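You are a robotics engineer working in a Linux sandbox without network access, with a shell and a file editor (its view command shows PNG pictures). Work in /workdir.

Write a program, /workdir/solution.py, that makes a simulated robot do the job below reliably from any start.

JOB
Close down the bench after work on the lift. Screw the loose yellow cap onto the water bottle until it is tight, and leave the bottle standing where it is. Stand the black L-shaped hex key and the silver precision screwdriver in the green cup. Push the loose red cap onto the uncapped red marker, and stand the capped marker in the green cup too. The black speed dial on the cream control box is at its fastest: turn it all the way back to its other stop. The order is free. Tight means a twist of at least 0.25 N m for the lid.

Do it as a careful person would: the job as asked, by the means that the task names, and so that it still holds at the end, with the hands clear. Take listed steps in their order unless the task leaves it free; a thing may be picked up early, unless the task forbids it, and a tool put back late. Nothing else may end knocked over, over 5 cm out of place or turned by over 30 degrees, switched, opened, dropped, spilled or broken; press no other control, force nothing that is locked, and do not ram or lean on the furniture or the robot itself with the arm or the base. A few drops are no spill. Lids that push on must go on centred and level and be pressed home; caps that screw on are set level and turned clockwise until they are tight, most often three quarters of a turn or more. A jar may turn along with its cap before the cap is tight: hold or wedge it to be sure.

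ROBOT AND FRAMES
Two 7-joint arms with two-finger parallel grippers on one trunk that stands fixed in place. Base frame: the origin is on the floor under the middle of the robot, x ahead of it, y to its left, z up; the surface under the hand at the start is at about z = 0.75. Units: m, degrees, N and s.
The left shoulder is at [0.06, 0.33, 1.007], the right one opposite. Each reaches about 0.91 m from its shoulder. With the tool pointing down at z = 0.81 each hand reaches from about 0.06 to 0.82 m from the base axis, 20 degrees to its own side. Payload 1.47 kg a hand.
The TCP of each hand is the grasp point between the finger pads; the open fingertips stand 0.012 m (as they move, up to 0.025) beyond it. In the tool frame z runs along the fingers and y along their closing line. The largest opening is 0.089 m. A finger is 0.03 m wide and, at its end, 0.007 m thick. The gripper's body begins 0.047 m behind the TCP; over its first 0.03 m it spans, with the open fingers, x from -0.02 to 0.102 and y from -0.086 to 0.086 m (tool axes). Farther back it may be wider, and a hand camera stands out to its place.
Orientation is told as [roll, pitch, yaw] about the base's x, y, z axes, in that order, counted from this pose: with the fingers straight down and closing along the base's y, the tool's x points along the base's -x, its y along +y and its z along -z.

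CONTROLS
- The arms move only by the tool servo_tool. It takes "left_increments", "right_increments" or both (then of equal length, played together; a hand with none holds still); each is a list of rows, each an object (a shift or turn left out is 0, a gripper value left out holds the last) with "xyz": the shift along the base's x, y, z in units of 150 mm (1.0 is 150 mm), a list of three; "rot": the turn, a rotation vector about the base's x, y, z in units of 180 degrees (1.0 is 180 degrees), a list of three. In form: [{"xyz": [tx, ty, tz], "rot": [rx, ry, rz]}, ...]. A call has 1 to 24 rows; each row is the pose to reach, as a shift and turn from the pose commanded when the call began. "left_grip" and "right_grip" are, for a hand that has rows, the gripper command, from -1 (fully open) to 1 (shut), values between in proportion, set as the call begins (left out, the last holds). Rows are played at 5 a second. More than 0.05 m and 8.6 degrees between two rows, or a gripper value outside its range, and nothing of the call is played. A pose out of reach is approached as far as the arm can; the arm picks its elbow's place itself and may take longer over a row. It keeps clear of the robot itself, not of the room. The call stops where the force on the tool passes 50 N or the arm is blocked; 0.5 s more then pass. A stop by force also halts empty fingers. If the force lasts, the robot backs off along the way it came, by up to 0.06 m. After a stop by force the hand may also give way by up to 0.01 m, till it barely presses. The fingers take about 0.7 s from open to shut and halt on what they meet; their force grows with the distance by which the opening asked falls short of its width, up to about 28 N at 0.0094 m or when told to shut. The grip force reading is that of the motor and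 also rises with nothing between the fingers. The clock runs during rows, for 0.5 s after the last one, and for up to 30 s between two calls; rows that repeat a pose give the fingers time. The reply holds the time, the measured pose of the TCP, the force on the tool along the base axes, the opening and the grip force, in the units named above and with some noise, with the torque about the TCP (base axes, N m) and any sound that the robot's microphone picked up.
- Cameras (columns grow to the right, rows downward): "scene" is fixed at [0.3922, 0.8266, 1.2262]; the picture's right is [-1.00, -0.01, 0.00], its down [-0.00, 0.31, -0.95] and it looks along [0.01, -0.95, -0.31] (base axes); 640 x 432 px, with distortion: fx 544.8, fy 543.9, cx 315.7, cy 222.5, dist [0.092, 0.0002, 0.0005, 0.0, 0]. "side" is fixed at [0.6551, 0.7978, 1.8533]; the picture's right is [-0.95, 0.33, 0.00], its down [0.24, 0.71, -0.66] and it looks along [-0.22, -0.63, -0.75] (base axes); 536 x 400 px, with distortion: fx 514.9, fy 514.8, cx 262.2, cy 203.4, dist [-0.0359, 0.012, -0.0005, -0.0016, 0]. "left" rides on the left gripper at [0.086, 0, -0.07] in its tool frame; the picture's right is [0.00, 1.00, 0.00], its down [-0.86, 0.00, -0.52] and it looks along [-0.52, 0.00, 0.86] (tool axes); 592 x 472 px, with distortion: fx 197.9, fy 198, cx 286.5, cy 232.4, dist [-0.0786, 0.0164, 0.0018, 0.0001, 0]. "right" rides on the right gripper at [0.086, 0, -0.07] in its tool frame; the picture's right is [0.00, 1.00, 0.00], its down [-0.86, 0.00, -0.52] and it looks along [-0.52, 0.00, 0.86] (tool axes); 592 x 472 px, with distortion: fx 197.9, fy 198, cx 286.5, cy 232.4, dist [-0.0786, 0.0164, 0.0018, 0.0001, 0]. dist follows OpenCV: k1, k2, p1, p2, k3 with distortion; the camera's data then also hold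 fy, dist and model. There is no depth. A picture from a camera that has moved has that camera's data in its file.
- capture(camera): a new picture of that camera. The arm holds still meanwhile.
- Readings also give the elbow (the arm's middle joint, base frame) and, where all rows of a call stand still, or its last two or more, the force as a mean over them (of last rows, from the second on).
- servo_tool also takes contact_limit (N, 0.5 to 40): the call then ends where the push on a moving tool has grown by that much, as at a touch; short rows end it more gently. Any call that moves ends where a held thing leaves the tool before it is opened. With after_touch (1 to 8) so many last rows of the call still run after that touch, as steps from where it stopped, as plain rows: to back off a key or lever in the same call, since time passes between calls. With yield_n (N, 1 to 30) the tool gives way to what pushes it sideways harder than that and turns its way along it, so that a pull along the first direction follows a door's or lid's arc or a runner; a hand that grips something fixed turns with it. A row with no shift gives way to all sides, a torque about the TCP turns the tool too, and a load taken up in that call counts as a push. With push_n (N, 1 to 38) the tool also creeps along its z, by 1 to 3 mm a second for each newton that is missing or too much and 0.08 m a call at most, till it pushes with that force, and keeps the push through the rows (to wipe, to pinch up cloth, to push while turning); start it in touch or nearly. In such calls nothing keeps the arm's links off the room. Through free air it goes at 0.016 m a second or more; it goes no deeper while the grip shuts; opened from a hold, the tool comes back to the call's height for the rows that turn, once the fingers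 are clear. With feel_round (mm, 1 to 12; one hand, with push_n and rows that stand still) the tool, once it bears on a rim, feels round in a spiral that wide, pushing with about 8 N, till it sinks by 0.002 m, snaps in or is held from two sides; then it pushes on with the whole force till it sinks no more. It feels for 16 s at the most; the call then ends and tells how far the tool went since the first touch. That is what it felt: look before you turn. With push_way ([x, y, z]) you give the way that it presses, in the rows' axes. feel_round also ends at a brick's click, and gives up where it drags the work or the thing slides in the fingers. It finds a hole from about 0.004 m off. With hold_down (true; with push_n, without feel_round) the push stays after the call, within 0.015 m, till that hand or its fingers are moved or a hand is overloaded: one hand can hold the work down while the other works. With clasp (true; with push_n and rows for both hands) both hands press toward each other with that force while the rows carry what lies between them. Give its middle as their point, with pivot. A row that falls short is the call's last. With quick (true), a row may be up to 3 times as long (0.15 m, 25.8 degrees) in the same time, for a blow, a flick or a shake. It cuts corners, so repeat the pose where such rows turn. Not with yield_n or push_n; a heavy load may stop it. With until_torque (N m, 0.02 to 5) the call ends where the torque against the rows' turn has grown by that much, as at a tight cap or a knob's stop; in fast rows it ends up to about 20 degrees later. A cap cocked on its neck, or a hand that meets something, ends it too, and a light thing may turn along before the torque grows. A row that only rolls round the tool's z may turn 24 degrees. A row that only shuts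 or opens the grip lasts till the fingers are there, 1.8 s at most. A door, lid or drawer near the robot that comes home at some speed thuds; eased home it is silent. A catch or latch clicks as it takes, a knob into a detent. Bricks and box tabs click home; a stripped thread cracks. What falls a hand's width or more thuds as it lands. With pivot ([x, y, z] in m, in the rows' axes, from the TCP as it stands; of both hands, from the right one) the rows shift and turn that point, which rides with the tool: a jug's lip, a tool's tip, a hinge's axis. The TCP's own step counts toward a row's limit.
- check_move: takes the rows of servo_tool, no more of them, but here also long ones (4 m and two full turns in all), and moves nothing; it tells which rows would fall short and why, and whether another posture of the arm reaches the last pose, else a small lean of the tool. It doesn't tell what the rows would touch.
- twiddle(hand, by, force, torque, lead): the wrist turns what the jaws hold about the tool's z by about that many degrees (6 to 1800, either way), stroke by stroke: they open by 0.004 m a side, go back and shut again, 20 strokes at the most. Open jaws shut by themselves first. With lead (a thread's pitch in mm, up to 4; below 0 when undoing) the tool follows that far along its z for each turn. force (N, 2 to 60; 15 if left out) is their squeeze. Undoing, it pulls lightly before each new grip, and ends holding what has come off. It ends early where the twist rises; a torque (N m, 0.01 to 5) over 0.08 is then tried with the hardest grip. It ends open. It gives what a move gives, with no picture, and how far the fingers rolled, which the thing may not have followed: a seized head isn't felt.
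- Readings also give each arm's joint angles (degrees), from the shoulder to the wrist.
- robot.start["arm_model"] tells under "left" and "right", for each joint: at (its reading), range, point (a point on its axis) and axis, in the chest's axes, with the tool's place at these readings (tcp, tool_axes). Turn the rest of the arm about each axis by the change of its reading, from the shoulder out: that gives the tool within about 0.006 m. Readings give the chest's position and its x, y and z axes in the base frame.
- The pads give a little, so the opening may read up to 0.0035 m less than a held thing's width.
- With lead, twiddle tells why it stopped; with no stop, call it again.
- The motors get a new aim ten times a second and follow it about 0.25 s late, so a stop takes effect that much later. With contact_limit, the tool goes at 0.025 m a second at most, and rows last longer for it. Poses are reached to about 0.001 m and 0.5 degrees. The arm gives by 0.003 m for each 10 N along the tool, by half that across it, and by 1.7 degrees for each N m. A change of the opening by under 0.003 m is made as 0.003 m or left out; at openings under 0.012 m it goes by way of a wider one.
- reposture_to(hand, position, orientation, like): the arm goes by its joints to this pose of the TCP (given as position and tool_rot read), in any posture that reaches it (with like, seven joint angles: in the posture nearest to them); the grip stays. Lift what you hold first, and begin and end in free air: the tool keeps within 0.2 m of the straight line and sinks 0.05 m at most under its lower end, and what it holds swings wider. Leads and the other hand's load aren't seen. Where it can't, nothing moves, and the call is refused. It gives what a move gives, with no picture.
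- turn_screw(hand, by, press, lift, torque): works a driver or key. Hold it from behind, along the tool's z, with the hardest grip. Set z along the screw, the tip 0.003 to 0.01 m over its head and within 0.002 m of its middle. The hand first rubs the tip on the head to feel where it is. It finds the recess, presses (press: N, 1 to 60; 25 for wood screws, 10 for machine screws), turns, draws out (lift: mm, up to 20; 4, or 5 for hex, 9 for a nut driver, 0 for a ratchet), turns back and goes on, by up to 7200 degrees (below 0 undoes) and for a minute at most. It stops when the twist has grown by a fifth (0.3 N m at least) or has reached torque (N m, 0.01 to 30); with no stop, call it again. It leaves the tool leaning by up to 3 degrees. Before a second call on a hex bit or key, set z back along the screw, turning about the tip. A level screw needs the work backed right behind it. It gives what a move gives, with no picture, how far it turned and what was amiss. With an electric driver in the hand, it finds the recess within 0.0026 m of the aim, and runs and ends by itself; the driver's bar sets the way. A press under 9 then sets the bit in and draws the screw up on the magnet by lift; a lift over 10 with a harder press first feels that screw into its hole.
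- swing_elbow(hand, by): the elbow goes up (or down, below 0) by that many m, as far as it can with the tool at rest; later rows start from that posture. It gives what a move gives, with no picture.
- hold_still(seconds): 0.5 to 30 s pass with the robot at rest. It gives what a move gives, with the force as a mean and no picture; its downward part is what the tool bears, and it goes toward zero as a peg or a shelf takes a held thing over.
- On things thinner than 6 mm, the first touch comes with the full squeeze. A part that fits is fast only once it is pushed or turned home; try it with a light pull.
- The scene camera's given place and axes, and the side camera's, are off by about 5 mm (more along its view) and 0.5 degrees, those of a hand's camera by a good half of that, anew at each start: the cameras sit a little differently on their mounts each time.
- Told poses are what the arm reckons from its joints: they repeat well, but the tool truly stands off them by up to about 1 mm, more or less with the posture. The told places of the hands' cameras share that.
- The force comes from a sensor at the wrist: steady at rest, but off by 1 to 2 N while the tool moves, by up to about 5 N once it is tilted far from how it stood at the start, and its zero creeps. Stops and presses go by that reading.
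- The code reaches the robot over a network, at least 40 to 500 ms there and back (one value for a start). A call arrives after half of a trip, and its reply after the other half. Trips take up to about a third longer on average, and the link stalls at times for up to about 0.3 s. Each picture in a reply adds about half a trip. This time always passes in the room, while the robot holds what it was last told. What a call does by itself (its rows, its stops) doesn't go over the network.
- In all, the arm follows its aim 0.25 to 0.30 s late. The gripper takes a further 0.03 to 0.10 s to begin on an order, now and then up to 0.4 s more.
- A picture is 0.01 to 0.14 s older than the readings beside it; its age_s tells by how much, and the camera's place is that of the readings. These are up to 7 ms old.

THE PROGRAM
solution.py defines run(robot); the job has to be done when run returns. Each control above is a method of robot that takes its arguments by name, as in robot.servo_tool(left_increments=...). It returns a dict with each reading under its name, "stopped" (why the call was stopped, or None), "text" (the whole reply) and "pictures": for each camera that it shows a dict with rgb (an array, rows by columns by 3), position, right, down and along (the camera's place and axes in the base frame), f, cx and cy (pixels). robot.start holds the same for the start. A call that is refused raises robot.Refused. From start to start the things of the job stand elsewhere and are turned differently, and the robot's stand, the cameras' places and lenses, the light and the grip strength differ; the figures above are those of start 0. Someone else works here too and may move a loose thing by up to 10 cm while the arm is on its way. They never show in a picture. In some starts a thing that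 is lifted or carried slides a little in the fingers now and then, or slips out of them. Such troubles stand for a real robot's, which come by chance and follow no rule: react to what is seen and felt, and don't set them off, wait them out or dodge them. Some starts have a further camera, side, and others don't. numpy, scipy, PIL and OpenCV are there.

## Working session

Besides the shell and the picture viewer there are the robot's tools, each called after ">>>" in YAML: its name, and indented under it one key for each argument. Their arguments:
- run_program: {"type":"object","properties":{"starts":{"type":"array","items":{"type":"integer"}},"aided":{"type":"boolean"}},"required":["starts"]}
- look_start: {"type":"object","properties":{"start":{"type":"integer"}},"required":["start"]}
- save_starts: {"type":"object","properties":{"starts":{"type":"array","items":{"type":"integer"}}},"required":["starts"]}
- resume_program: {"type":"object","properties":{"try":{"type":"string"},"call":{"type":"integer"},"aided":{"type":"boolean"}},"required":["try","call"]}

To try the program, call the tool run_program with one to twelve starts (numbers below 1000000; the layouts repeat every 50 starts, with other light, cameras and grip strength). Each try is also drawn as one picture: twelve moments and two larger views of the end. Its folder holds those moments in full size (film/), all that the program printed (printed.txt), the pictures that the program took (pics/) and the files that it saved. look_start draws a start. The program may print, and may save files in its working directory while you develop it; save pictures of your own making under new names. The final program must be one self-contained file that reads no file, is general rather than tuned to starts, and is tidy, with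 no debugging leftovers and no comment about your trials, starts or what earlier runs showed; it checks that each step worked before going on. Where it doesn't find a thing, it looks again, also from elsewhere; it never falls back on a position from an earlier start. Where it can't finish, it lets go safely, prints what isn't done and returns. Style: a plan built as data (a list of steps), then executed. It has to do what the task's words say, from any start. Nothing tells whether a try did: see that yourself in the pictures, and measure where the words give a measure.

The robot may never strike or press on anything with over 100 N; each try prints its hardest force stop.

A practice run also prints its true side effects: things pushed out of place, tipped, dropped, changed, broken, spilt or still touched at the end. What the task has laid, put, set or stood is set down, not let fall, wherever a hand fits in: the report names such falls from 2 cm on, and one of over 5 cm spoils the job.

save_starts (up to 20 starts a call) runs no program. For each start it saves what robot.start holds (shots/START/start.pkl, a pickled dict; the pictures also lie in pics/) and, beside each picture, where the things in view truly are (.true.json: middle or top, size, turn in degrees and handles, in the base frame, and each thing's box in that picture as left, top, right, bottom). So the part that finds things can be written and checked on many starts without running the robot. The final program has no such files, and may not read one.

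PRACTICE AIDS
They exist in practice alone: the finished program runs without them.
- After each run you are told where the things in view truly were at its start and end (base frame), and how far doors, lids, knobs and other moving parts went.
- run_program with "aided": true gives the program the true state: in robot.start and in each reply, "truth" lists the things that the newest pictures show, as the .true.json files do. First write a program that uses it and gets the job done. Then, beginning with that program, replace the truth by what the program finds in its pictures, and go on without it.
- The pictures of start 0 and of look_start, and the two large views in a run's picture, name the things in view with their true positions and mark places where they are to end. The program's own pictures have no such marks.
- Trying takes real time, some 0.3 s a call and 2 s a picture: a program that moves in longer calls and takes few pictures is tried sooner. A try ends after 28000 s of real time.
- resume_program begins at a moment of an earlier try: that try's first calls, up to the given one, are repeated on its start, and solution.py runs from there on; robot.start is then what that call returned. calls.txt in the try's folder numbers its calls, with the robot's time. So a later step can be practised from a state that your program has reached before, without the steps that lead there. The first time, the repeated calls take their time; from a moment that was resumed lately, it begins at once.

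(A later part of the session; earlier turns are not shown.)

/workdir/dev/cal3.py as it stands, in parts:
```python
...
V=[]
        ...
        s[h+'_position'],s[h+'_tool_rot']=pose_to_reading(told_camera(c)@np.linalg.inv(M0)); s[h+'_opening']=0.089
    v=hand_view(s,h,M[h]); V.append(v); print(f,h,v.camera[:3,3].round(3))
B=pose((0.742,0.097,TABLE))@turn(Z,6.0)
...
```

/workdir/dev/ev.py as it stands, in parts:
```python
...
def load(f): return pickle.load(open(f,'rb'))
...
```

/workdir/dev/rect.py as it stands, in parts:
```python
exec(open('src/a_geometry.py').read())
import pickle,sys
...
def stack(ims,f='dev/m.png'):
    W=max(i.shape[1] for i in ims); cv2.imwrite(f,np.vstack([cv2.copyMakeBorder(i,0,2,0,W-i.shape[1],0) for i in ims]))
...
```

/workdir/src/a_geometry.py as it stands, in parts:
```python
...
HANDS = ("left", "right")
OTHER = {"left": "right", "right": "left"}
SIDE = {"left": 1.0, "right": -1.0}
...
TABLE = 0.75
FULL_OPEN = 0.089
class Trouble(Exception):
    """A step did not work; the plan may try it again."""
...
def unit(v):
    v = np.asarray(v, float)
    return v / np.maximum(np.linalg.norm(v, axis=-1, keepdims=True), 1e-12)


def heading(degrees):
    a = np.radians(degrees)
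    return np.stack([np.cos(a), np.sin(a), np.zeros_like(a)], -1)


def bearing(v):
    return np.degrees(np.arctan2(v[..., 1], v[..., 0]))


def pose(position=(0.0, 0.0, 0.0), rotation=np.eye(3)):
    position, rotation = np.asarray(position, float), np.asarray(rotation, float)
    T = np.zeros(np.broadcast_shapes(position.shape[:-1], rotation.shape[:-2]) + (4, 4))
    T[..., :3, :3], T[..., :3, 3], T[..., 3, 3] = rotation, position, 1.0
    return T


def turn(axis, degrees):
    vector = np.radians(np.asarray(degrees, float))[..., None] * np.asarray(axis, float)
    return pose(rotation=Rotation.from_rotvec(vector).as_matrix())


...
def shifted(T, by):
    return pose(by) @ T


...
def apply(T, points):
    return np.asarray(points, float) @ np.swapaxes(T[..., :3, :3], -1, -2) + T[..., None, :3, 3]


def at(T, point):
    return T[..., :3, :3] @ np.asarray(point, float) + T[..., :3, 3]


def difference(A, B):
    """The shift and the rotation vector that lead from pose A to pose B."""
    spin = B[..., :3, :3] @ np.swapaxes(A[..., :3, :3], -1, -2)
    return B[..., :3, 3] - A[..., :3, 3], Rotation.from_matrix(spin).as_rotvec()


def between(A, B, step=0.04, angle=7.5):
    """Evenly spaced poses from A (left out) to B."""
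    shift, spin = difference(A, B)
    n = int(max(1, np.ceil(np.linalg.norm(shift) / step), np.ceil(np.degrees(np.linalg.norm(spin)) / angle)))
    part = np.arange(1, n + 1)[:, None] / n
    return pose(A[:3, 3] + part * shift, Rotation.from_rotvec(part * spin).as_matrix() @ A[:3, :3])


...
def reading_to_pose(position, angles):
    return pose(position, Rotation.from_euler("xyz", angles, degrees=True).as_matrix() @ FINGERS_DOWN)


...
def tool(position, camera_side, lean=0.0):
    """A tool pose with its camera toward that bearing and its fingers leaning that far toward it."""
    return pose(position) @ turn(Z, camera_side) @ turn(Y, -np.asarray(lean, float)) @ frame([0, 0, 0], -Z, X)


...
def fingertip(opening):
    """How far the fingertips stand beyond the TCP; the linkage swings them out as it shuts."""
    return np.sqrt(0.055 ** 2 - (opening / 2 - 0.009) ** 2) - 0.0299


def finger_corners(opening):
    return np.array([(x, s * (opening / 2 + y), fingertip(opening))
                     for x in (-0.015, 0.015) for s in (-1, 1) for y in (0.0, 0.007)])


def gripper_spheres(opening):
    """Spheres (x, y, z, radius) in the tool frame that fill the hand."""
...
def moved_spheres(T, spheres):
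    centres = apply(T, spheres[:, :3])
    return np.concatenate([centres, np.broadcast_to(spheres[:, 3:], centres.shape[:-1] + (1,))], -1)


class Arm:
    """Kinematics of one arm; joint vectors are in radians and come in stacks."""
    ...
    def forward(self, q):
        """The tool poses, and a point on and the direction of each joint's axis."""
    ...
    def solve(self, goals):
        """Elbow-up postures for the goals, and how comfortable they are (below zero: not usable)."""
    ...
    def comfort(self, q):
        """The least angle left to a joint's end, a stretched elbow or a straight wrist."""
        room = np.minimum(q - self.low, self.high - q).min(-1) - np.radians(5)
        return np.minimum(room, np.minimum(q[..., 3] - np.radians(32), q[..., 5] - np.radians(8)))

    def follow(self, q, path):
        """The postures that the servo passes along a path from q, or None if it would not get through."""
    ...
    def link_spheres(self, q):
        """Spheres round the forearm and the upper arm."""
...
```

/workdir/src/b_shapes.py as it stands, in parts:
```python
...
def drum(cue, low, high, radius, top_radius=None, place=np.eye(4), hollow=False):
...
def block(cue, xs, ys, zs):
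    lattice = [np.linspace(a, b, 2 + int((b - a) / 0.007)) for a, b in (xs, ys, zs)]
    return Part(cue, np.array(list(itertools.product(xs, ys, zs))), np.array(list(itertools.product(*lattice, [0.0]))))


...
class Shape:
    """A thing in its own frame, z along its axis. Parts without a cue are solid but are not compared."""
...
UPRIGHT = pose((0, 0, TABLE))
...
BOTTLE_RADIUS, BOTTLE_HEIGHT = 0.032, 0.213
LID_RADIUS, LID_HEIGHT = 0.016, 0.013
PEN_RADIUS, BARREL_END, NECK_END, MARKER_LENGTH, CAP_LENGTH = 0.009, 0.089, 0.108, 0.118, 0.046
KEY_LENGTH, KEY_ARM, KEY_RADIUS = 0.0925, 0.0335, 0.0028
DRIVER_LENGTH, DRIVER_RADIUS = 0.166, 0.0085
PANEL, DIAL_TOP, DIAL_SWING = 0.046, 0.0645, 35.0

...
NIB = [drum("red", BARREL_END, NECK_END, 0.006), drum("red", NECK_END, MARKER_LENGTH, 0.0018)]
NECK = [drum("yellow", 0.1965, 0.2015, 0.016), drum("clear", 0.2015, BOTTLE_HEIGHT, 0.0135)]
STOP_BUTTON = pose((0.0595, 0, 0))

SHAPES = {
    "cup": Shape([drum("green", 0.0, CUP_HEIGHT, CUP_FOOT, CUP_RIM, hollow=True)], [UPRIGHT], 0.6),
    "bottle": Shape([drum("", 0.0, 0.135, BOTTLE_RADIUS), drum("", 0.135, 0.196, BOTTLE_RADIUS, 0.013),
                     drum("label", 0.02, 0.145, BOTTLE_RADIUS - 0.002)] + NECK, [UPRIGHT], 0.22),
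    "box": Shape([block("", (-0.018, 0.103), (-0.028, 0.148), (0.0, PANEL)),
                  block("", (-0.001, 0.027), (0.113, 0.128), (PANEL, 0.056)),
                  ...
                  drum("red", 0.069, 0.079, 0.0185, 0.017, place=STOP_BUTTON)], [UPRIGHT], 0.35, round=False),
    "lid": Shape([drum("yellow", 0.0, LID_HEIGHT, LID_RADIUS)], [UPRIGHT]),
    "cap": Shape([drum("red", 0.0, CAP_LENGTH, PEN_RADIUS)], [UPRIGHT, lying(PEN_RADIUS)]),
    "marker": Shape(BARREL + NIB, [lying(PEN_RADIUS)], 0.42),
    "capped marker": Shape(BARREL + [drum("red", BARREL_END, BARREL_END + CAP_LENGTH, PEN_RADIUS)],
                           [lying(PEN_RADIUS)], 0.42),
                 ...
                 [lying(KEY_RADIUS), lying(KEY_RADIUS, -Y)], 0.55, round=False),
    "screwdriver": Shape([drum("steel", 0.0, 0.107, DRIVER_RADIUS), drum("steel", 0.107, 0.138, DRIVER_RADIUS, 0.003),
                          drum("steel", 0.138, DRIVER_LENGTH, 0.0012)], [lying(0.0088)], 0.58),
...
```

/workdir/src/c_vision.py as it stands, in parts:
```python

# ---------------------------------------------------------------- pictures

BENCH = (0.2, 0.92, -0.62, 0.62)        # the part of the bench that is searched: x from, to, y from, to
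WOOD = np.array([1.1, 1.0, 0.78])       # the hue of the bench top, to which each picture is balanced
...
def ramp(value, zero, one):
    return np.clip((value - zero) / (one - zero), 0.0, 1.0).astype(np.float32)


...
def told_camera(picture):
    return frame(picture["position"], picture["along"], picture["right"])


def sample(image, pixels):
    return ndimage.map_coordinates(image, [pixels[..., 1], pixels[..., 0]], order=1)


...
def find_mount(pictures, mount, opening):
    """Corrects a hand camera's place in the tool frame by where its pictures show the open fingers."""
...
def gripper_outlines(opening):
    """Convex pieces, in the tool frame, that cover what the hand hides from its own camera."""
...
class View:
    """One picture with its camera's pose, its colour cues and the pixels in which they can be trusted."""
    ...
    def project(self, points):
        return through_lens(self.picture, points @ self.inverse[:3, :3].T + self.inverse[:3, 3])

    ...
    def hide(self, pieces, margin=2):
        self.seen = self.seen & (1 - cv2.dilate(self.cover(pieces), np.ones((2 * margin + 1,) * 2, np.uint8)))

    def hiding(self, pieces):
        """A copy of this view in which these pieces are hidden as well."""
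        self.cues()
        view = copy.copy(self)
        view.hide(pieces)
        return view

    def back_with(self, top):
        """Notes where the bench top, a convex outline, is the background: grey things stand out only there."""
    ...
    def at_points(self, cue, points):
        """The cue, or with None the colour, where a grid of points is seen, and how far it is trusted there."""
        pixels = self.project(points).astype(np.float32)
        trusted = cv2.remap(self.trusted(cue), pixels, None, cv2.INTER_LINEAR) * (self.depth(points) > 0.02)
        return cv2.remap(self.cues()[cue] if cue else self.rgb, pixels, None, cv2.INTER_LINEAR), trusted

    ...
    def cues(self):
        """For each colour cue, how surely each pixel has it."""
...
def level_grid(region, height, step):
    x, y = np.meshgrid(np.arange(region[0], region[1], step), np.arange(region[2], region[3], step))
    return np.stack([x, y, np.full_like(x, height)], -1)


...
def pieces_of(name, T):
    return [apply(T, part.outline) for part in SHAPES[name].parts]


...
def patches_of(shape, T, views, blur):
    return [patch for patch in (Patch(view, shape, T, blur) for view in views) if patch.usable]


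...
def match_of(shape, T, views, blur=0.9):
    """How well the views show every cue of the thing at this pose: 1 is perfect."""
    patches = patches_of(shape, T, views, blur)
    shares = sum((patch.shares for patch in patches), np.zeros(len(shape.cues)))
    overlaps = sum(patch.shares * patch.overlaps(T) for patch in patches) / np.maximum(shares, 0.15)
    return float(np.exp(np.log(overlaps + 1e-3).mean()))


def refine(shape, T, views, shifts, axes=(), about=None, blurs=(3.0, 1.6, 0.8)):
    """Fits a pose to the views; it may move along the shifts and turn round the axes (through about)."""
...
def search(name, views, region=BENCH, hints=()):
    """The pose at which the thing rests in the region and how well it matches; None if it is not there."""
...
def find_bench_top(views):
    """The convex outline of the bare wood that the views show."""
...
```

View /workdir/dev/m.png

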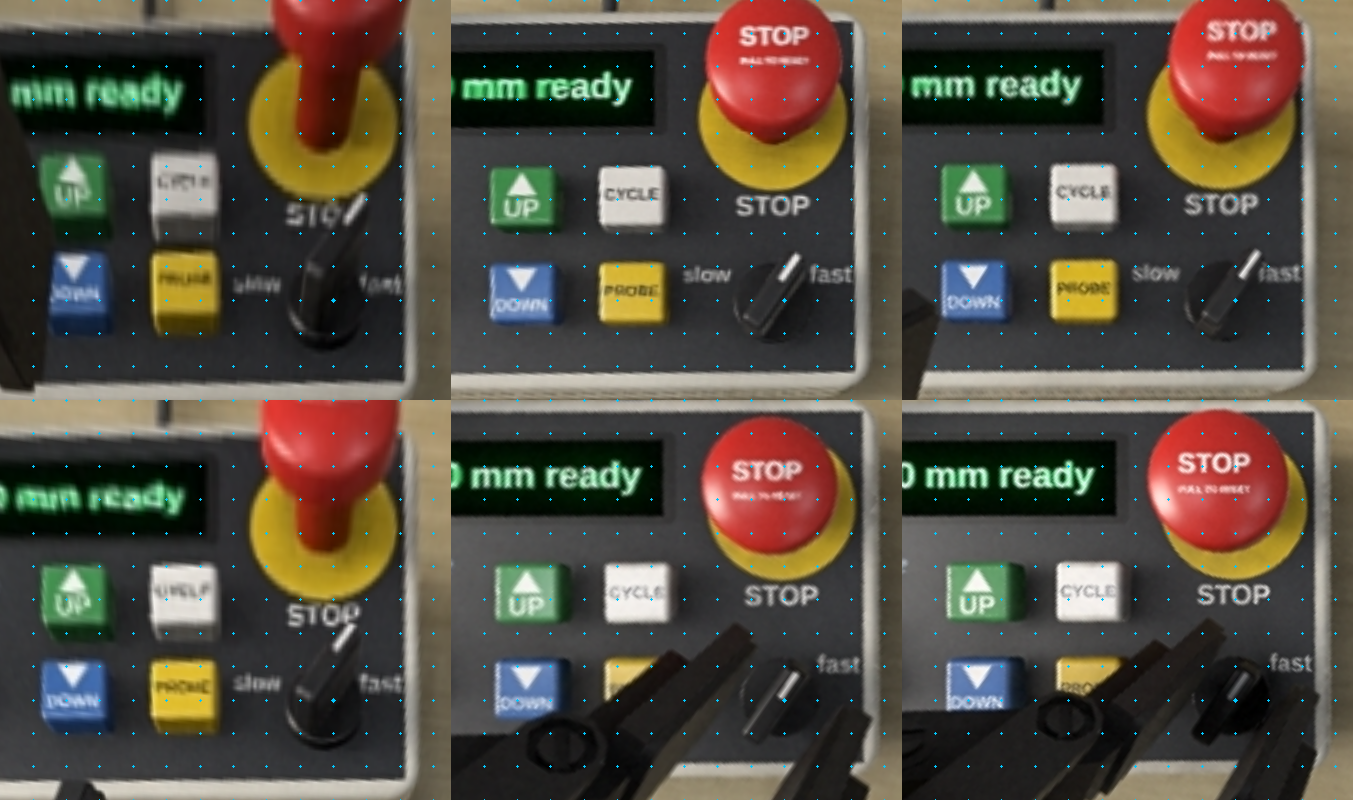

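```bash
cd /workdir; cat > dev/cal4.py <<'EOF'
exec(open('dev/cal3.py').read().split('B=pose')[0].replace('print(f,h,v.camera[:3,3].round(3))',''))
B=pose((0.7417,0.0997,TABLE))@turn(Z,6.0)
def fit(parts,vs,free=(X,Y,Z),axes=()):
    sh=Shape(parts,[]); T=refine(sh,B,vs,free,axes,blurs=(1.6,0.8,0.8)); D=np.linalg.inv(B)@T
    return (at(D,sh.middle)*1000).round(1),round(float(bearing(D[:3,0])),1),[round(match_of(sh,T,[v]),2) for v in vs]
for w in (0.009,0.01):
  for cue,x,y in (('yellow',0.0022,0.0417),('blue',0.0025,0.0762),('green',0.032,0.0762)):
    print(cue,w,*fit([block(cue,(x-w,x+w),(y-w,y+w),(0.044,0.053))],V[:5]))
P=pose((0.0598,0,0))
for lo,hi in((0.066,0.076),(0.068,0.08)):
  print('stop',*fit([drum('red',0.045,lo,0.0075,place=P),drum('red',lo,hi,0.0175,0.016,place=P),drum('yellow',0.0445,0.045,0.0225,place=P)],V))
Q=turn(Z,-35.0)
p=block('pale',(0.003,0.012),(-0.0012,0.0012),(0.064,0.0645)); p.outline=apply(Q,p.outline)
for v in V: 
    g=v.rgb.mean(2); v.cues()['pale']=ramp(g,60,150)
print('pointer',at(Q,(7.5,0,0)).round(1),*fit([p],V[1:3]+V[4:5],axes=(Z,)))
ims=[]
for z in (0.045,0.0645):
  for v in V:
    x,y=np.meshgrid(np.arange(0.022,-0.022,-0.0002),np.arange(0.022,-0.022,-0.0002),indexing='ij')
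    g=apply(B@Q,np.stack([x,y,x*0+z],-1)); im=(255*(v.at_points(None,g)[0][...,::-1].clip(0,255)/255)**0.55).astype(np.uint8).copy()
    for a in np.arange(-0.02,0.021,0.005):
        for b in np.arange(-0.02,0.021,0.005): cv2.circle(im,(int((0.022-b)/0.0002),int((0.022-a)/0.0002)),2 if abs(a)+abs(b)<1e-6 else 0,(255,200,0),-1)
    ims.append(im)
cv2.imwrite('dev/m.png',np.vstack([np.hstack(ims[:6]),np.hstack(ims[6:])]))
EOF
python dev/cal4.py
```

```text
yellow 0.009 [ 2.7 41.9 49.7] -0.0 [0.8, 0.76, 0.86, 0.8, 0.32]
blue 0.009 [ 2.9 75.6 48.9] -0.0 [0.76, 0.67, 0.77, 0.77, 0.72]
green 0.009 [31.9 75.4 48.8] -0.0 [0.76, 0.84, 0.82, 0.83, 0.74]
yellow 0.01 [ 2.9 42.1 48.7] -0.0 [0.75, 0.65, 0.77, 0.71, 0.25]
blue 0.01 [ 2.8 76.2 48.3] -0.0 [0.69, 0.56, 0.66, 0.67, 0.57]
green 0.01 [32.4 76.  47.6] -0.0 [0.75, 0.77, 0.8, 0.79, 0.69]
stop [59.8 -0.1 59. ] -0.0 [0.82, 0.88, 0.89, 0.87, 0.83, 0.83]
stop [59.8 -0.3 58.9] -0.0 [0.71, 0.86, 0.86, 0.82, 0.84, 0.84]
pointer [ 6.1 -4.3  0. ] [ 6.2 -4.  65.1] 0.7 [0.79, 0.67, 0.65]
```

View /workdir/dev/m.png

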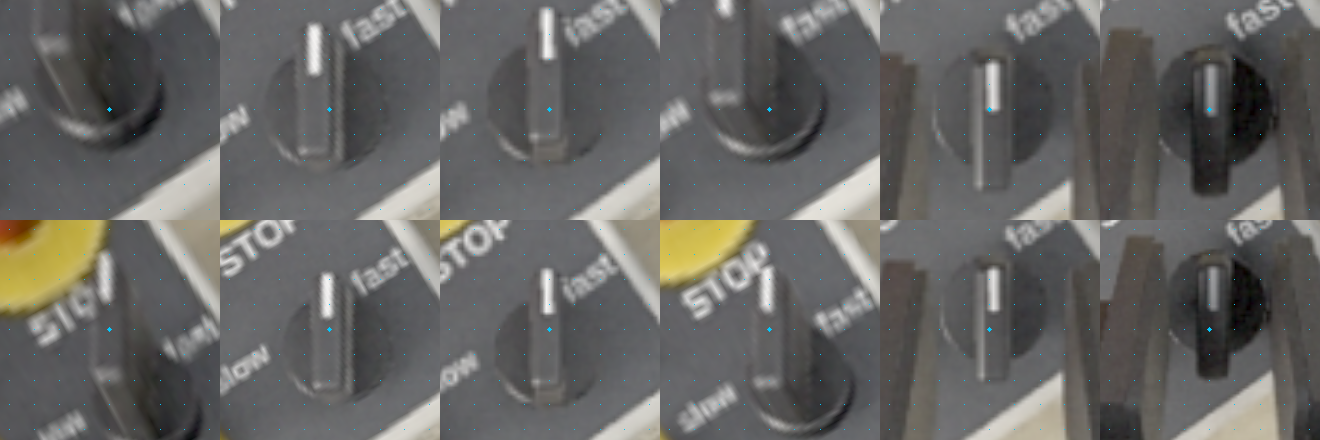

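```bash
cd /workdir; python - <<'EOF'
s=open('src/b_shapes.py').read()
a=s.index('    "box": Shape('); b=s.index('    "lid": Shape(')
s=s[:a]+'''    "closed bottle": Shape(BOTTLE + [drum("yellow", 0.1965, LID_SEAT + LID_HEIGHT, LID_RADIUS)], [UPRIGHT], 0.4),
    "box": Shape([block("", (-0.02, 0.103), (-0.028, 0.148), (0.0, PANEL)),
                  block("", (-0.001, 0.027), (0.113, 0.128), (PANEL, 0.056)),
                  block("", (0.023, 0.041), (0.033, 0.051), (PANEL, KEY_TOP)),
                  block("yellow", (-0.0063, 0.0117), (0.033, 0.051), (PANEL, KEY_TOP)),
                  block("blue", (-0.0063, 0.0117), (0.0666, 0.0846), (PANEL, KEY_TOP)),
                  block("green", (0.023, 0.041), (0.0666, 0.0846), (PANEL, KEY_TOP)),
                  drum("yellow", PANEL - 0.0005, PANEL, 0.0225, place=STOP_BUTTON),
                  drum("red", PANEL, 0.065, 0.0075, place=STOP_BUTTON),
                  drum("red", 0.065, 0.075, 0.0175, 0.016, place=STOP_BUTTON),
                  drum("", 0.075, 0.082, 0.016, 0.01, place=STOP_BUTTON)], [UPRIGHT], 0.35, round=False),
'''+s[b:]
a=s.index('    "bottle": Shape('); b=s.index('    "closed bottle"')
s=s[:a]+'''    "bottle": Shape(BOTTLE + NECK, [UPRIGHT], 0.22),
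    "neck": Shape(NECK, [UPRIGHT], 0.3),
'''+s[b:]
s=s.replace('NECK = [','''BOTTLE = [drum("", 0.0, 0.135, BOTTLE_RADIUS), drum("", 0.135, 0.196, BOTTLE_RADIUS, 0.013),
          drum("label", 0.02, 0.145, BOTTLE_RADIUS - 0.002)]
NECK = [''')
s=s.replace('STOP_BUTTON = pose((0.0595, 0, 0))','STOP_BUTTON = pose((0.0598, 0, 0))')
s=s.replace('PANEL, DIAL_TOP, DIAL_SWING = 0.046, 0.0645, 35.0','PANEL, KEY_TOP, DIAL_TOP, DIAL_WIDTH, DIAL_SWING = 0.045, 0.0535, 0.065, 0.007, 35.0')
s=s.replace('LID_RADIUS, LID_HEIGHT = 0.016, 0.013','LID_RADIUS, LID_HEIGHT, LID_SEAT = 0.016, 0.013, 0.2035')
open('src/b_shapes.py','w').write(s)

s=open('src/a_geometry.py').read()
s=s.replace('''        room = np.minimum(q - self.low, self.high - q).min(-1) - np.radians(5)
        return np.minimum(room, np.minimum(q[..., 3] - np.radians(32), q[..., 5] - np.radians(8)))''','''        low = np.maximum(self.low + np.radians(5), np.radians([-180, -180, -180, 32, -180, 8, -180]))
        high = np.minimum(self.high - np.radians(5), np.radians([180, 180, 180, 160, 180, 140, 180]))
        return np.minimum(q - low, high - q).min(-1)''')
s=s.replace('"""The least angle left to a joint\'s end, a stretched elbow or a straight wrist."""','"""The least angle left to a joint\'s end, or to an elbow or wrist that is straight or folded up."""')
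open('src/a_geometry.py','w').write(s)

s=open('src/c_vision.py').read()
s+='''

def find_clutter(views):
    """Points that fill whatever else stands on the bench: the places through which no view sees bare wood."""
    grid = level_grid(BENCH, TABLE, 0.006)
    tops = np.zeros(grid.shape[:2], np.float32)
    for height in np.arange(0.0, 0.22, 0.008):
        clutter, trusted = np.swapaxes([view.at_points("clutter", grid + height * Z) for view in views], 0, 1)
        solid = ((trusted > 0.9).sum(0) >= 3) & (np.where(trusted > 0.9, clutter, 1.0).min(0) > 0.45)
        tops[cv2.morphologyEx(solid.astype(np.uint8), cv2.MORPH_OPEN, np.ones((2, 2), np.uint8)) > 0] = height
    tops = cv2.dilate(tops, np.ones((3, 3), np.uint8))
    return np.concatenate([grid[tops >= height] + height * Z for height in np.arange(0.0155, 0.22, 0.008)])


def dial_angle(box, view):
    """Where the dial's white pointer stands, in degrees from the middle of its swing."""
    along, across = np.meshgrid(np.linspace(0.004, 0.011, 8), (-0.0027, -0.0005, 0.0005, 0.0027))
    strip = np.stack([along, across, np.full_like(along, DIAL_TOP)], -1).reshape(-1, 3)
    angles = np.arange(-50.0, 50.5, 1.0)
    nudges = np.pad(list(itertools.product(np.arange(-0.0012, 0.0013, 0.0003), repeat=2)), ((0, 0), (0, 1)))
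    points = apply(box @ pose(nudges)[:, None] @ turn(Z, angles), strip)
    light = sample(view.rgb.mean(2) * view.seen, view.project(points)).reshape(points.shape[:2] + along.shape)
    contrast = (light[:, :, 1:3].mean(2) - light[:, :, ::3].max(2)).mean(-1)
    contrast = (contrast * np.exp(-np.sum(nudges ** 2, 1) / 0.003 ** 2)[:, None]).max(0)
    return angles[contrast.argmax()] if contrast.max() > 12 else None
'''
open('src/c_vision.py','w').write(s)
EOF
cat > src/d_motion.py <<'EOF'


# ---------------------------------------------------------------- the robot's controls

class Rig:
    """The robot's controls and readings, in terms of poses."""

    def __init__(self, robot):
        self.robot, self.state, self.heard = robot, dict(robot.start), ""
        self.arms = {hand: Arm(robot.start, hand) for hand in HANDS}

    def call(self, name, **arguments):
        try:
            reply = getattr(self.robot, name)(**arguments)
        except self.robot.Refused as refusal:
            raise Trouble(f"{name} was refused: {refusal}") from None
        self.state.update(reply)
        self.heard += str(reply.get("heard", ""))
        return reply

    def pose(self, hand):
        return reading_to_pose(self.state[hand + "_position"], self.state[hand + "_tool_rot"])

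    def joints(self, hand):
        return np.radians(self.state[hand + "_joint angles"])

    def opening(self, hand):
        return self.state[hand + "_opening"]

    def force(self, hand):
        return np.array(self.state[hand + "_ft_force"])

    def moment(self, hand):
        return np.array(self.state[hand + "_moment"])

    def picture(self, hand):
        return self.call("capture", camera=hand)["pictures"][hand]

    def play(self, hand, path, opening=None, **options):
        """Plays the poses as rows, and tells why if it was stopped on the way."""
        if opening is not None:
            options[hand + "_grip"] = float(np.clip(1 - 2 * opening / FULL_OPEN, -1, 1))
        base = self.pose(hand)
        for first in range(0, len(path), 24):
            poses = path[first:first + 24]
            options[hand + "_increments"] = [{"xyz": (shift / 0.15).tolist(), "rot": (spin / np.pi).tolist()}
                                             for shift, spin in zip(*difference(base, poses))]
            stopped = self.call("servo_tool", **options)["stopped"]
            if stopped:
                return stopped
            base = poses[-1]
        return ""

    def spheres(self, hand):
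        """Spheres that fill the arm and its hand."""
        return np.concatenate([moved_spheres(self.pose(hand), gripper_spheres(self.opening(hand))),
                               self.arms[hand].link_spheres(self.joints(hand)[None])[0]])


# ---------------------------------------------------------------- keeping clear

def skin(spheres, count=120):
    """Points all over the spheres; one without a radius is a point."""
    height = np.linspace(-1, 1, count)[:, None]
    ball = heading(137.508 * np.arange(count)) * np.sqrt(1 - height ** 2) + height * Z
    thick = spheres[spheres[:, 3] > 0]
    skins = thick[:, None, :3] + thick[:, None, 3:] * ball
    return np.concatenate([spheres[spheres[:, 3] == 0, :3], skins.reshape(-1, 3)])


def least_gap(first, second):
    """The least gap between two sets of spheres, for each pair of stacked sets."""
    distance = np.linalg.norm(first[..., :, None, :3] - second[..., None, :, :3], axis=-1)
    return (distance - first[..., :, None, 3] - second[..., None, :, 3]).min((-1, -2))


class Space:
    """What one arm has to keep clear of, with its fingers at some opening and maybe a load between them."""

    def __init__(self, arm, obstacles, opening, load=None):
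        self.arm, self.tree = arm, cKDTree(obstacles, balanced_tree=False)
        self.hand = gripper_spheres(opening)
        self.body = self.hand[self.hand[:, 3] > 0.01]
        self.all = self.hand if load is None else np.concatenate([self.hand, load])

    def gaps(self, spheres):
        distance = self.tree.query(spheres[..., :3], distance_upper_bound=spheres[..., 3].max() + 0.04)[0]
        return np.minimum(distance - spheres[..., 3], 0.04).min(-1)

    def hand_gaps(self, poses):
        """The gap round the hand and its load; fingers and load may reach down to the bench."""
        body = moved_spheres(poses, self.body)
        over_bench = body[..., 2] - body[..., 3] - TABLE
        from_base = np.linalg.norm(body[..., :2] - self.arm.shoulder[:2], axis=-1) - body[..., 3] - 0.09
        return np.minimum(self.gaps(moved_spheres(poses, self.all)), np.minimum(over_bench, from_base).min(-1))

    def link_gaps(self, postures):
        links = self.arm.link_spheres(postures)
        return np.minimum(self.gaps(links), (links[..., 2] - links[..., 3]).min(-1) - TABLE)

    def lowest(self, poses):
        spheres = moved_spheres(poses, self.all)
        return (spheres[..., 2] - spheres[..., 3]).min(-1)

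    def merits(self, poses, need=0.004):
        """How roomy and comfortable each pose is for the arm; minus infinity where it can't be used."""
        merits, gaps = np.full(len(poses), -np.inf), self.hand_gaps(poses)
        free = np.flatnonzero(gaps > need)
        if len(free):
            postures, comfort = self.arm.solve(poses[free])
            usable = (comfort > 0) & (self.link_gaps(postures) > 0.015)
            merits[free[usable]] = (120 * np.minimum(gaps[free], 0.014) + 3 * np.minimum(comfort, 0.35))[usable]
        return merits

    def is_free(self, path, need):
        return self.hand_gaps(np.concatenate([path] + [between(A, B, 0.012, 4.0) for A, B in zip(path, path[1:])])
                              ).min() >= need

    def joint_path(self, start, end):
        """Rows that take the arm evenly by its joints from one posture to another."""
        poses = self.arm.forward(np.linspace(start, end, 300))[0]
        shift, spin = difference(poses[:-1], poses[1:])
        length = np.cumsum(np.maximum(np.linalg.norm(shift, axis=1) / 0.04, np.linalg.norm(spin, axis=1) / 0.125))
        marks = np.linspace(0, length[-1], 2 + int(length[-1]))[1:]
        return poses[1 + np.minimum(np.searchsorted(length, marks), len(length) - 1)]

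    def route(self, start, posture, goal, onward=None):
        """Rows from the start up, across and down to the goal, from where the arm can go onward; else None."""
        def raised(T, level, pull):
            rise = max(0.0, level - self.lowest(T))
            return shifted(T, rise * Z + min(pull, rise) * unit((self.arm.shoulder - T[:3, 3]) * (1, 1, 0)))

        ends = self.hand_gaps(np.array([start, goal]))
        needs, floor = np.minimum(ends - 0.002, 0.004), min(self.lowest(start), self.lowest(goal)) - 0.01
        across = 0.02 if len(self.all) == len(self.hand) else 0.03
        for level, pull in itertools.product((0.0, 0.83, 0.9, 1.0, 1.06, 1.14), (0.0, 0.1)):
            up, over = raised(start, level, pull), raised(goal, level, pull)
            rise, fall = between(start, up), between(over, goal)
            if not (self.is_free(np.array([start, up]), needs[0]) and self.is_free(np.array([over, goal]), needs[1])):
                continue
            risen, (wanted, comfort) = self.arm.follow(posture, rise), self.arm.solve(over[None])
            if risen is None or comfort[0] < -0.1:
                continue
            short = np.linalg.norm(difference(up, over)[0]) < 0.04
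            need = min(across, self.hand_gaps(np.array([up, over])).min() - 0.002) if short else across
            for middle in (between(up, over), self.joint_path(risen[-1], wanted[0])):
                if self.lowest(middle).min() < floor or not self.is_free(np.array([up, *middle]), max(need, 0.002)):
                    continue
                path = np.array([*rise, up, *middle, over, *fall, goal])
                postures = self.arm.follow(posture, path if onward is None else np.concatenate([path, onward]))
                if (postures is not None and self.arm.comfort(postures[len(path) - 1]) > -0.03
                        and self.link_gaps(postures).min() > min(0.01, self.link_gaps(posture[None])[0] - 0.003)):
                    return path
        return None


def best_first(merits, count):
    order = np.argsort(-merits)[:count]
    return order[np.isfinite(merits[order])]


def straddle(point, camera_side, lean, roll, opening, gap):
    """Tool poses with the fingers astride a level bar through the point, their lowest corner at the height gap.

    The bar runs toward camera_side; the fingers lean along it and roll round it.
    """
    camera_side, lean, roll = np.broadcast_arrays(camera_side, lean, roll)
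    upright = turn(Z, camera_side) @ turn(X, roll)
    T = upright @ tool((0, 0, 0), 0.0, lean)
    anchor = np.stack([-0.015 * np.clip(lean / 15, -1, 1), 0 * lean, 0 * lean + fingertip(opening)], -1)
    T = shifted(T, point - (T[..., :3, :3] @ anchor[..., None])[..., 0])
    lowest = apply(T, finger_corners(opening))[..., 2].min(-1)
    return shifted(T, upright[..., :3, 2] * ((gap - lowest) / upright[..., 2, 2])[..., None])
EOF
cat > src/e_bench.py <<'EOF'


# ---------------------------------------------------------------- what is where, and getting about

PARKED = {hand: tool((0.3, 0.52 * SIDE[hand], 1.08), 70.0 * SIDE[hand]) for hand in HANDS}
LOOKOUTS = [((0.42, 0.3, 1.05), 80.0), ((0.55, 0.16, 1.05), 10.0), ((0.36, 0.12, 1.05), 120.0),
            ((0.56, 0.4, 1.05), 30.0), ((0.33, 0.42, 1.05), -40.0), ((0.42, 0.1, 1.05), -30.0)]
WIDTHS = {"lid": 2 * LID_RADIUS, "cap": 2 * PEN_RADIUS, "marker": 2 * PEN_RADIUS, "capped marker": 2 * PEN_RADIUS,
          "key": 2 * KEY_RADIUS, "screwdriver": 2 * DRIVER_RADIUS}


def near(T, name, reach=0.14):
    x, y, _ = at(T, SHAPES[name].middle)
    return x - reach, x + reach, y - reach, y + reach


def apart(name, A, B):
    """How far the thing's outline lies apart between two of its poses."""
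    return np.linalg.norm(apply(A, SHAPES[name].outline) - apply(B, SHAPES[name].outline), axis=1).max()


class Bench:
    """Keeps track of the things, looks at them and moves the hands among them."""

    def __init__(self, robot):
        self.rig, self.random = Rig(robot), np.random.default_rng(0)
        self.loose = ["cup", "box", "bottle", "marker", "lid", "cap", "screwdriver", "key"]
        self.things, self.in_cup, self.held = {}, {}, {}
        self.top, self.clutter, self.wood = None, np.zeros((0, 3)), dict.fromkeys(HANDS, WOOD)
        self.first_pictures = {hand: [robot.start["pictures"][hand]] for hand in HANDS}
        self.mounts = {hand: np.linalg.inv(self.rig.pose(hand)) @ told_camera(self.first_pictures[hand][0])
                       for hand in HANDS}
        self.first_stances = [self.stance(hand, self.first_pictures[hand][0]) for hand in HANDS]

    def carrier(self, name):
        return next((hand for hand, (load, _) in self.held.items() if load == name), None)

    def carried(self, hand):
        return self.rig.pose(hand) @ self.held[hand][1]

    def poses(self):
        """Where each thing is whose place is known."""
        return {**self.things, **{name: self.things["cup"] @ T for name, T in self.in_cup.items() if "cup" in self.things},
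                **{name: self.carried(hand) for hand, (name, _) in self.held.items()}}

    # ---- looking

    def stance(self, hand, picture):
        """A picture with the pose of its hand and the pieces of the robot that may be in it."""
        other = OTHER[hand]
        pieces = [apply(self.rig.pose(h), piece) for h in HANDS for piece in gripper_outlines(self.rig.opening(h))]
        spheres = self.rig.spheres(other)
        pieces += [skin(sphere[None] * (1, 1, 1, 1.15), 40) for sphere in spheres[spheres[:, 3] > 0.02]]
        return hand, picture, self.rig.pose(hand), pieces

    def view(self, hand, picture, T, pieces):
        view = View(picture, T @ self.mounts[hand], self.wood[hand])
        view.hide(pieces)
        view.cues()
        self.wood[hand] = view.wood
        if self.top is not None:
            view.back_with(self.top)
        return view

    def look(self, hand):
        return self.view(*self.stance(hand, self.rig.picture(hand)))

    def without_others(self, views, *names):
        pieces = [piece for name, T in self.poses().items() if name not in names for piece in pieces_of(name, T)]
        return [view.hiding(pieces) for view in views]

    def refit(self, name, views):
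        """Finds a thing again at or near its last place; forgets it if it is not there."""
        last = self.things.pop(name)
        T, _ = search(name, self.without_others(views), near(last, name), [last])
        if T is not None:
            self.things[name] = T
        return T

    def notice_changes(self, views, *but):
        """Follows any thing that the views show to have left its place."""
        for name, last in list(self.things.items()):
            shape = SHAPES[name]
            clear = [] if name in but else self.without_others(views, name)
            if (any(patch.shares.min() > 0.5 for patch in patches_of(shape, last, clear, 0.9))
                    and match_of(shape, last, clear, 1.6) < 0.6 * shape.least_match):
                T, _ = search(name, clear, near(last, name), [last])
                self.things[name] = last if T is None else T

    def missing(self):
        return [name for name in self.loose if name not in self.poses()]

    def lookout_stances(self, lookout):
        (x, y, z), camera_side = lookout
        stances = []
        for hand in HANDS:
            if self.go(hand, tool((x, y * SIDE[hand], z), camera_side * SIDE[hand])[None]) is not None:
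                stances.append(self.stance(hand, self.rig.picture(hand)))
        return stances

    def first_views(self):
        """Looks over the bench, and learns from that how the cameras sit and where the bench ends."""
        stances = self.first_stances + self.lookout_stances(LOOKOUTS[0]) + self.lookout_stances(LOOKOUTS[1])
        for hand in HANDS:
            pictures = [picture for h, picture, _, _ in stances if h == hand]
            self.mounts[hand] = find_mount(pictures, self.mounts[hand], self.rig.opening(hand))
        views = [self.view(*stance) for stance in stances]
        self.top = find_bench_top(views)
        for view in views:
            view.back_with(self.top)
        return views

    def survey(self):
        """Looks from one place after another until every loose thing is found."""
        first = self.top is None
        views, lookouts = (self.first_views(), LOOKOUTS[2:]) if first else ([], LOOKOUTS)
        for lookout in [None] * first + lookouts:
            if lookout:
                views += [self.view(*stance) for stance in self.lookout_stances(lookout)]
                self.notice_changes(views[-2:])
            for name in self.missing() if views else []:
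                T, _ = search(name, self.without_others(views))
                if T is not None:
                    self.things[name] = T
            if not self.missing():
                break
        if first:
            self.clutter = find_clutter(self.without_others(views))

    def locate(self, name):
        if name not in self.things:
            self.survey()
        if name not in self.things:
            raise Trouble(f"the {name} is not to be seen")
        return self.things[name]

    def watch(self, hand, point, leans, distances, along=None):
        """A view of the point from this hand, if it can be from about that direction; None if out of reach."""
        sides, lean = self.random.uniform(-180, 180, 400), self.random.uniform(*leans, 400)
        distance = self.random.uniform(*distances, 400)
        poses = tool(point, sides, lean) @ pose(-distance[:, None] * Z)
        merits = self.space(hand).merits(poses, 0.03) - 8 * distance
        if along is not None:
            merits += 2.5 * abs(poses[:, :3, 2] @ along)
        others = np.concatenate([self.rig.spheres(OTHER[hand])] + [
            moved_spheres(T, SHAPES[name].spheres[::20]) for name, T in self.things.items() if "bottle" in name])
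        sight = np.linspace(at(poses, self.mounts[hand][:3, 3]), point, 8, axis=1)[:, :6]
        merits -= 4 * (least_gap(np.pad(sight, ((0, 0), (0, 0), (0, 1))), others) < 0.02)
        return None if self.go(hand, poses[best_first(merits, 6)]) is None else self.look(hand)

    def refit_load(self, hand, views, *beside):
        """Finds how the load really sits: it can have slid between the pads, or turned on them."""
        name, grip = self.held[hand]
        shape, T, views = SHAPES[name], self.rig.pose(hand), self.without_others(views, name, *beside)
        pinch = T @ pose((0, 0, fingertip(WIDTHS[name]) - 0.008))
        slides = [pinch @ pose((x, 0, z)) @ turn(Y, angle) @ np.linalg.inv(pinch) @ T @ grip
                  for x, z in ((0, 0), (-0.009, 0), (0.009, 0), (0, 0.009)) for angle in (0, -8, 8, -17, 17, -28, 28)]
        starts = [slides[0], max(slides, key=lambda slid: match_of(shape, slid, views, 2.0))]
        fits = [refine(shape, start, views, T[:3, [0, 2]].T, [T[:3, 1]]) for start in starts]
        match, fit = max(((match_of(shape, fit, views), fit) for fit in fits), key=lambda pair: pair[0])
        if match > 0.7 * shape.least_match:
            self.held[hand] = name, np.linalg.inv(T) @ fit
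        return match

    # ---- moving

    def space(self, hand, leave_out=(), opening=None, load=None):
        """What this hand has to keep clear of; load is a name and a grip, by default what the hand holds."""
        name, grip = load or self.held.get(hand, (None, None))
        other = self.rig.arms[OTHER[hand]]
        base = [(*other.shoulder[:2], z, 0.085) for z in np.arange(0.8, 1.05, 0.05)]
        spheres = [moved_spheres(T, SHAPES[thing].spheres) for thing, T in self.poses().items()
                   if thing not in leave_out and thing != name]
        spheres += [base] + ([] if OTHER[hand] in leave_out else [self.rig.spheres(OTHER[hand])])
        carried = None if name is None else SHAPES[name].spheres
        return Space(self.rig.arms[hand], np.concatenate([skin(np.concatenate(spheres)), self.clutter]),
                     self.rig.opening(hand) if opening is None else opening,
                     None if name is None else moved_spheres(grip, carried[::1 + len(carried) // 60]))

    def play(self, hand, path, opening=None, **options):
        """Moves a hand, and makes sure afterwards that neither hand has lost its load."""
        stopped = self.rig.play(hand, path, opening, **options)
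        for carrier, (name, _) in list(self.held.items()):
            if self.rig.opening(carrier) < 0.45 * WIDTHS[name] or (carrier == hand and "left the" in stopped.replace("(left hand)", "")):
                del self.held[carrier]
                self.rig.call("hold_still", seconds=2.0)
                raise Trouble(f"the {name} slipped from the fingers")
        return stopped

    def line(self, hand, goal, opening=None, step=0.04, **options):
        path = between(self.rig.pose(hand), goal, step)
        return self.play(hand, np.concatenate([path, path[-1:]]), opening, **options)

    def shift(self, hand, by, **options):
        return self.line(hand, shifted(self.rig.pose(hand), by), **options)

    def fingers(self, hand, opening):
        self.play(hand, self.rig.pose(hand)[None], opening)

    def release(self, hand, by=0.012):
        self.held.pop(hand, None)
        self.fingers(hand, self.rig.opening(hand) + by)

    def go(self, hand, goals, opening=None, onward=None):
        """Takes the hand to the first of the goals to which there is a way; gives its number, or None."""
        space, start = self.space(hand, opening=opening), self.rig.pose(hand)
        for k, goal in enumerate(goals):
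            path = space.route(start, self.rig.joints(hand), goal, None if onward is None else onward(k))
            if path is not None:
                stopped = self.play(hand, path, opening)
                shift, spin = difference(self.rig.pose(hand), goal)
                if stopped or np.linalg.norm(shift) > 0.008 or np.linalg.norm(spin) > 0.07:
                    raise Trouble(f"the {hand} hand did not get through: {stopped or 'it fell short'}")
                return k
        return None

    def park(self, hand):
        if np.linalg.norm(difference(self.rig.pose(hand), PARKED[hand])[0]) > 0.1:
            self.go(hand, shifted(PARKED[hand], np.array([0 * Z, 0.08 * Z, 0.08 * X])))
EOF
```

```text
(no output)
```

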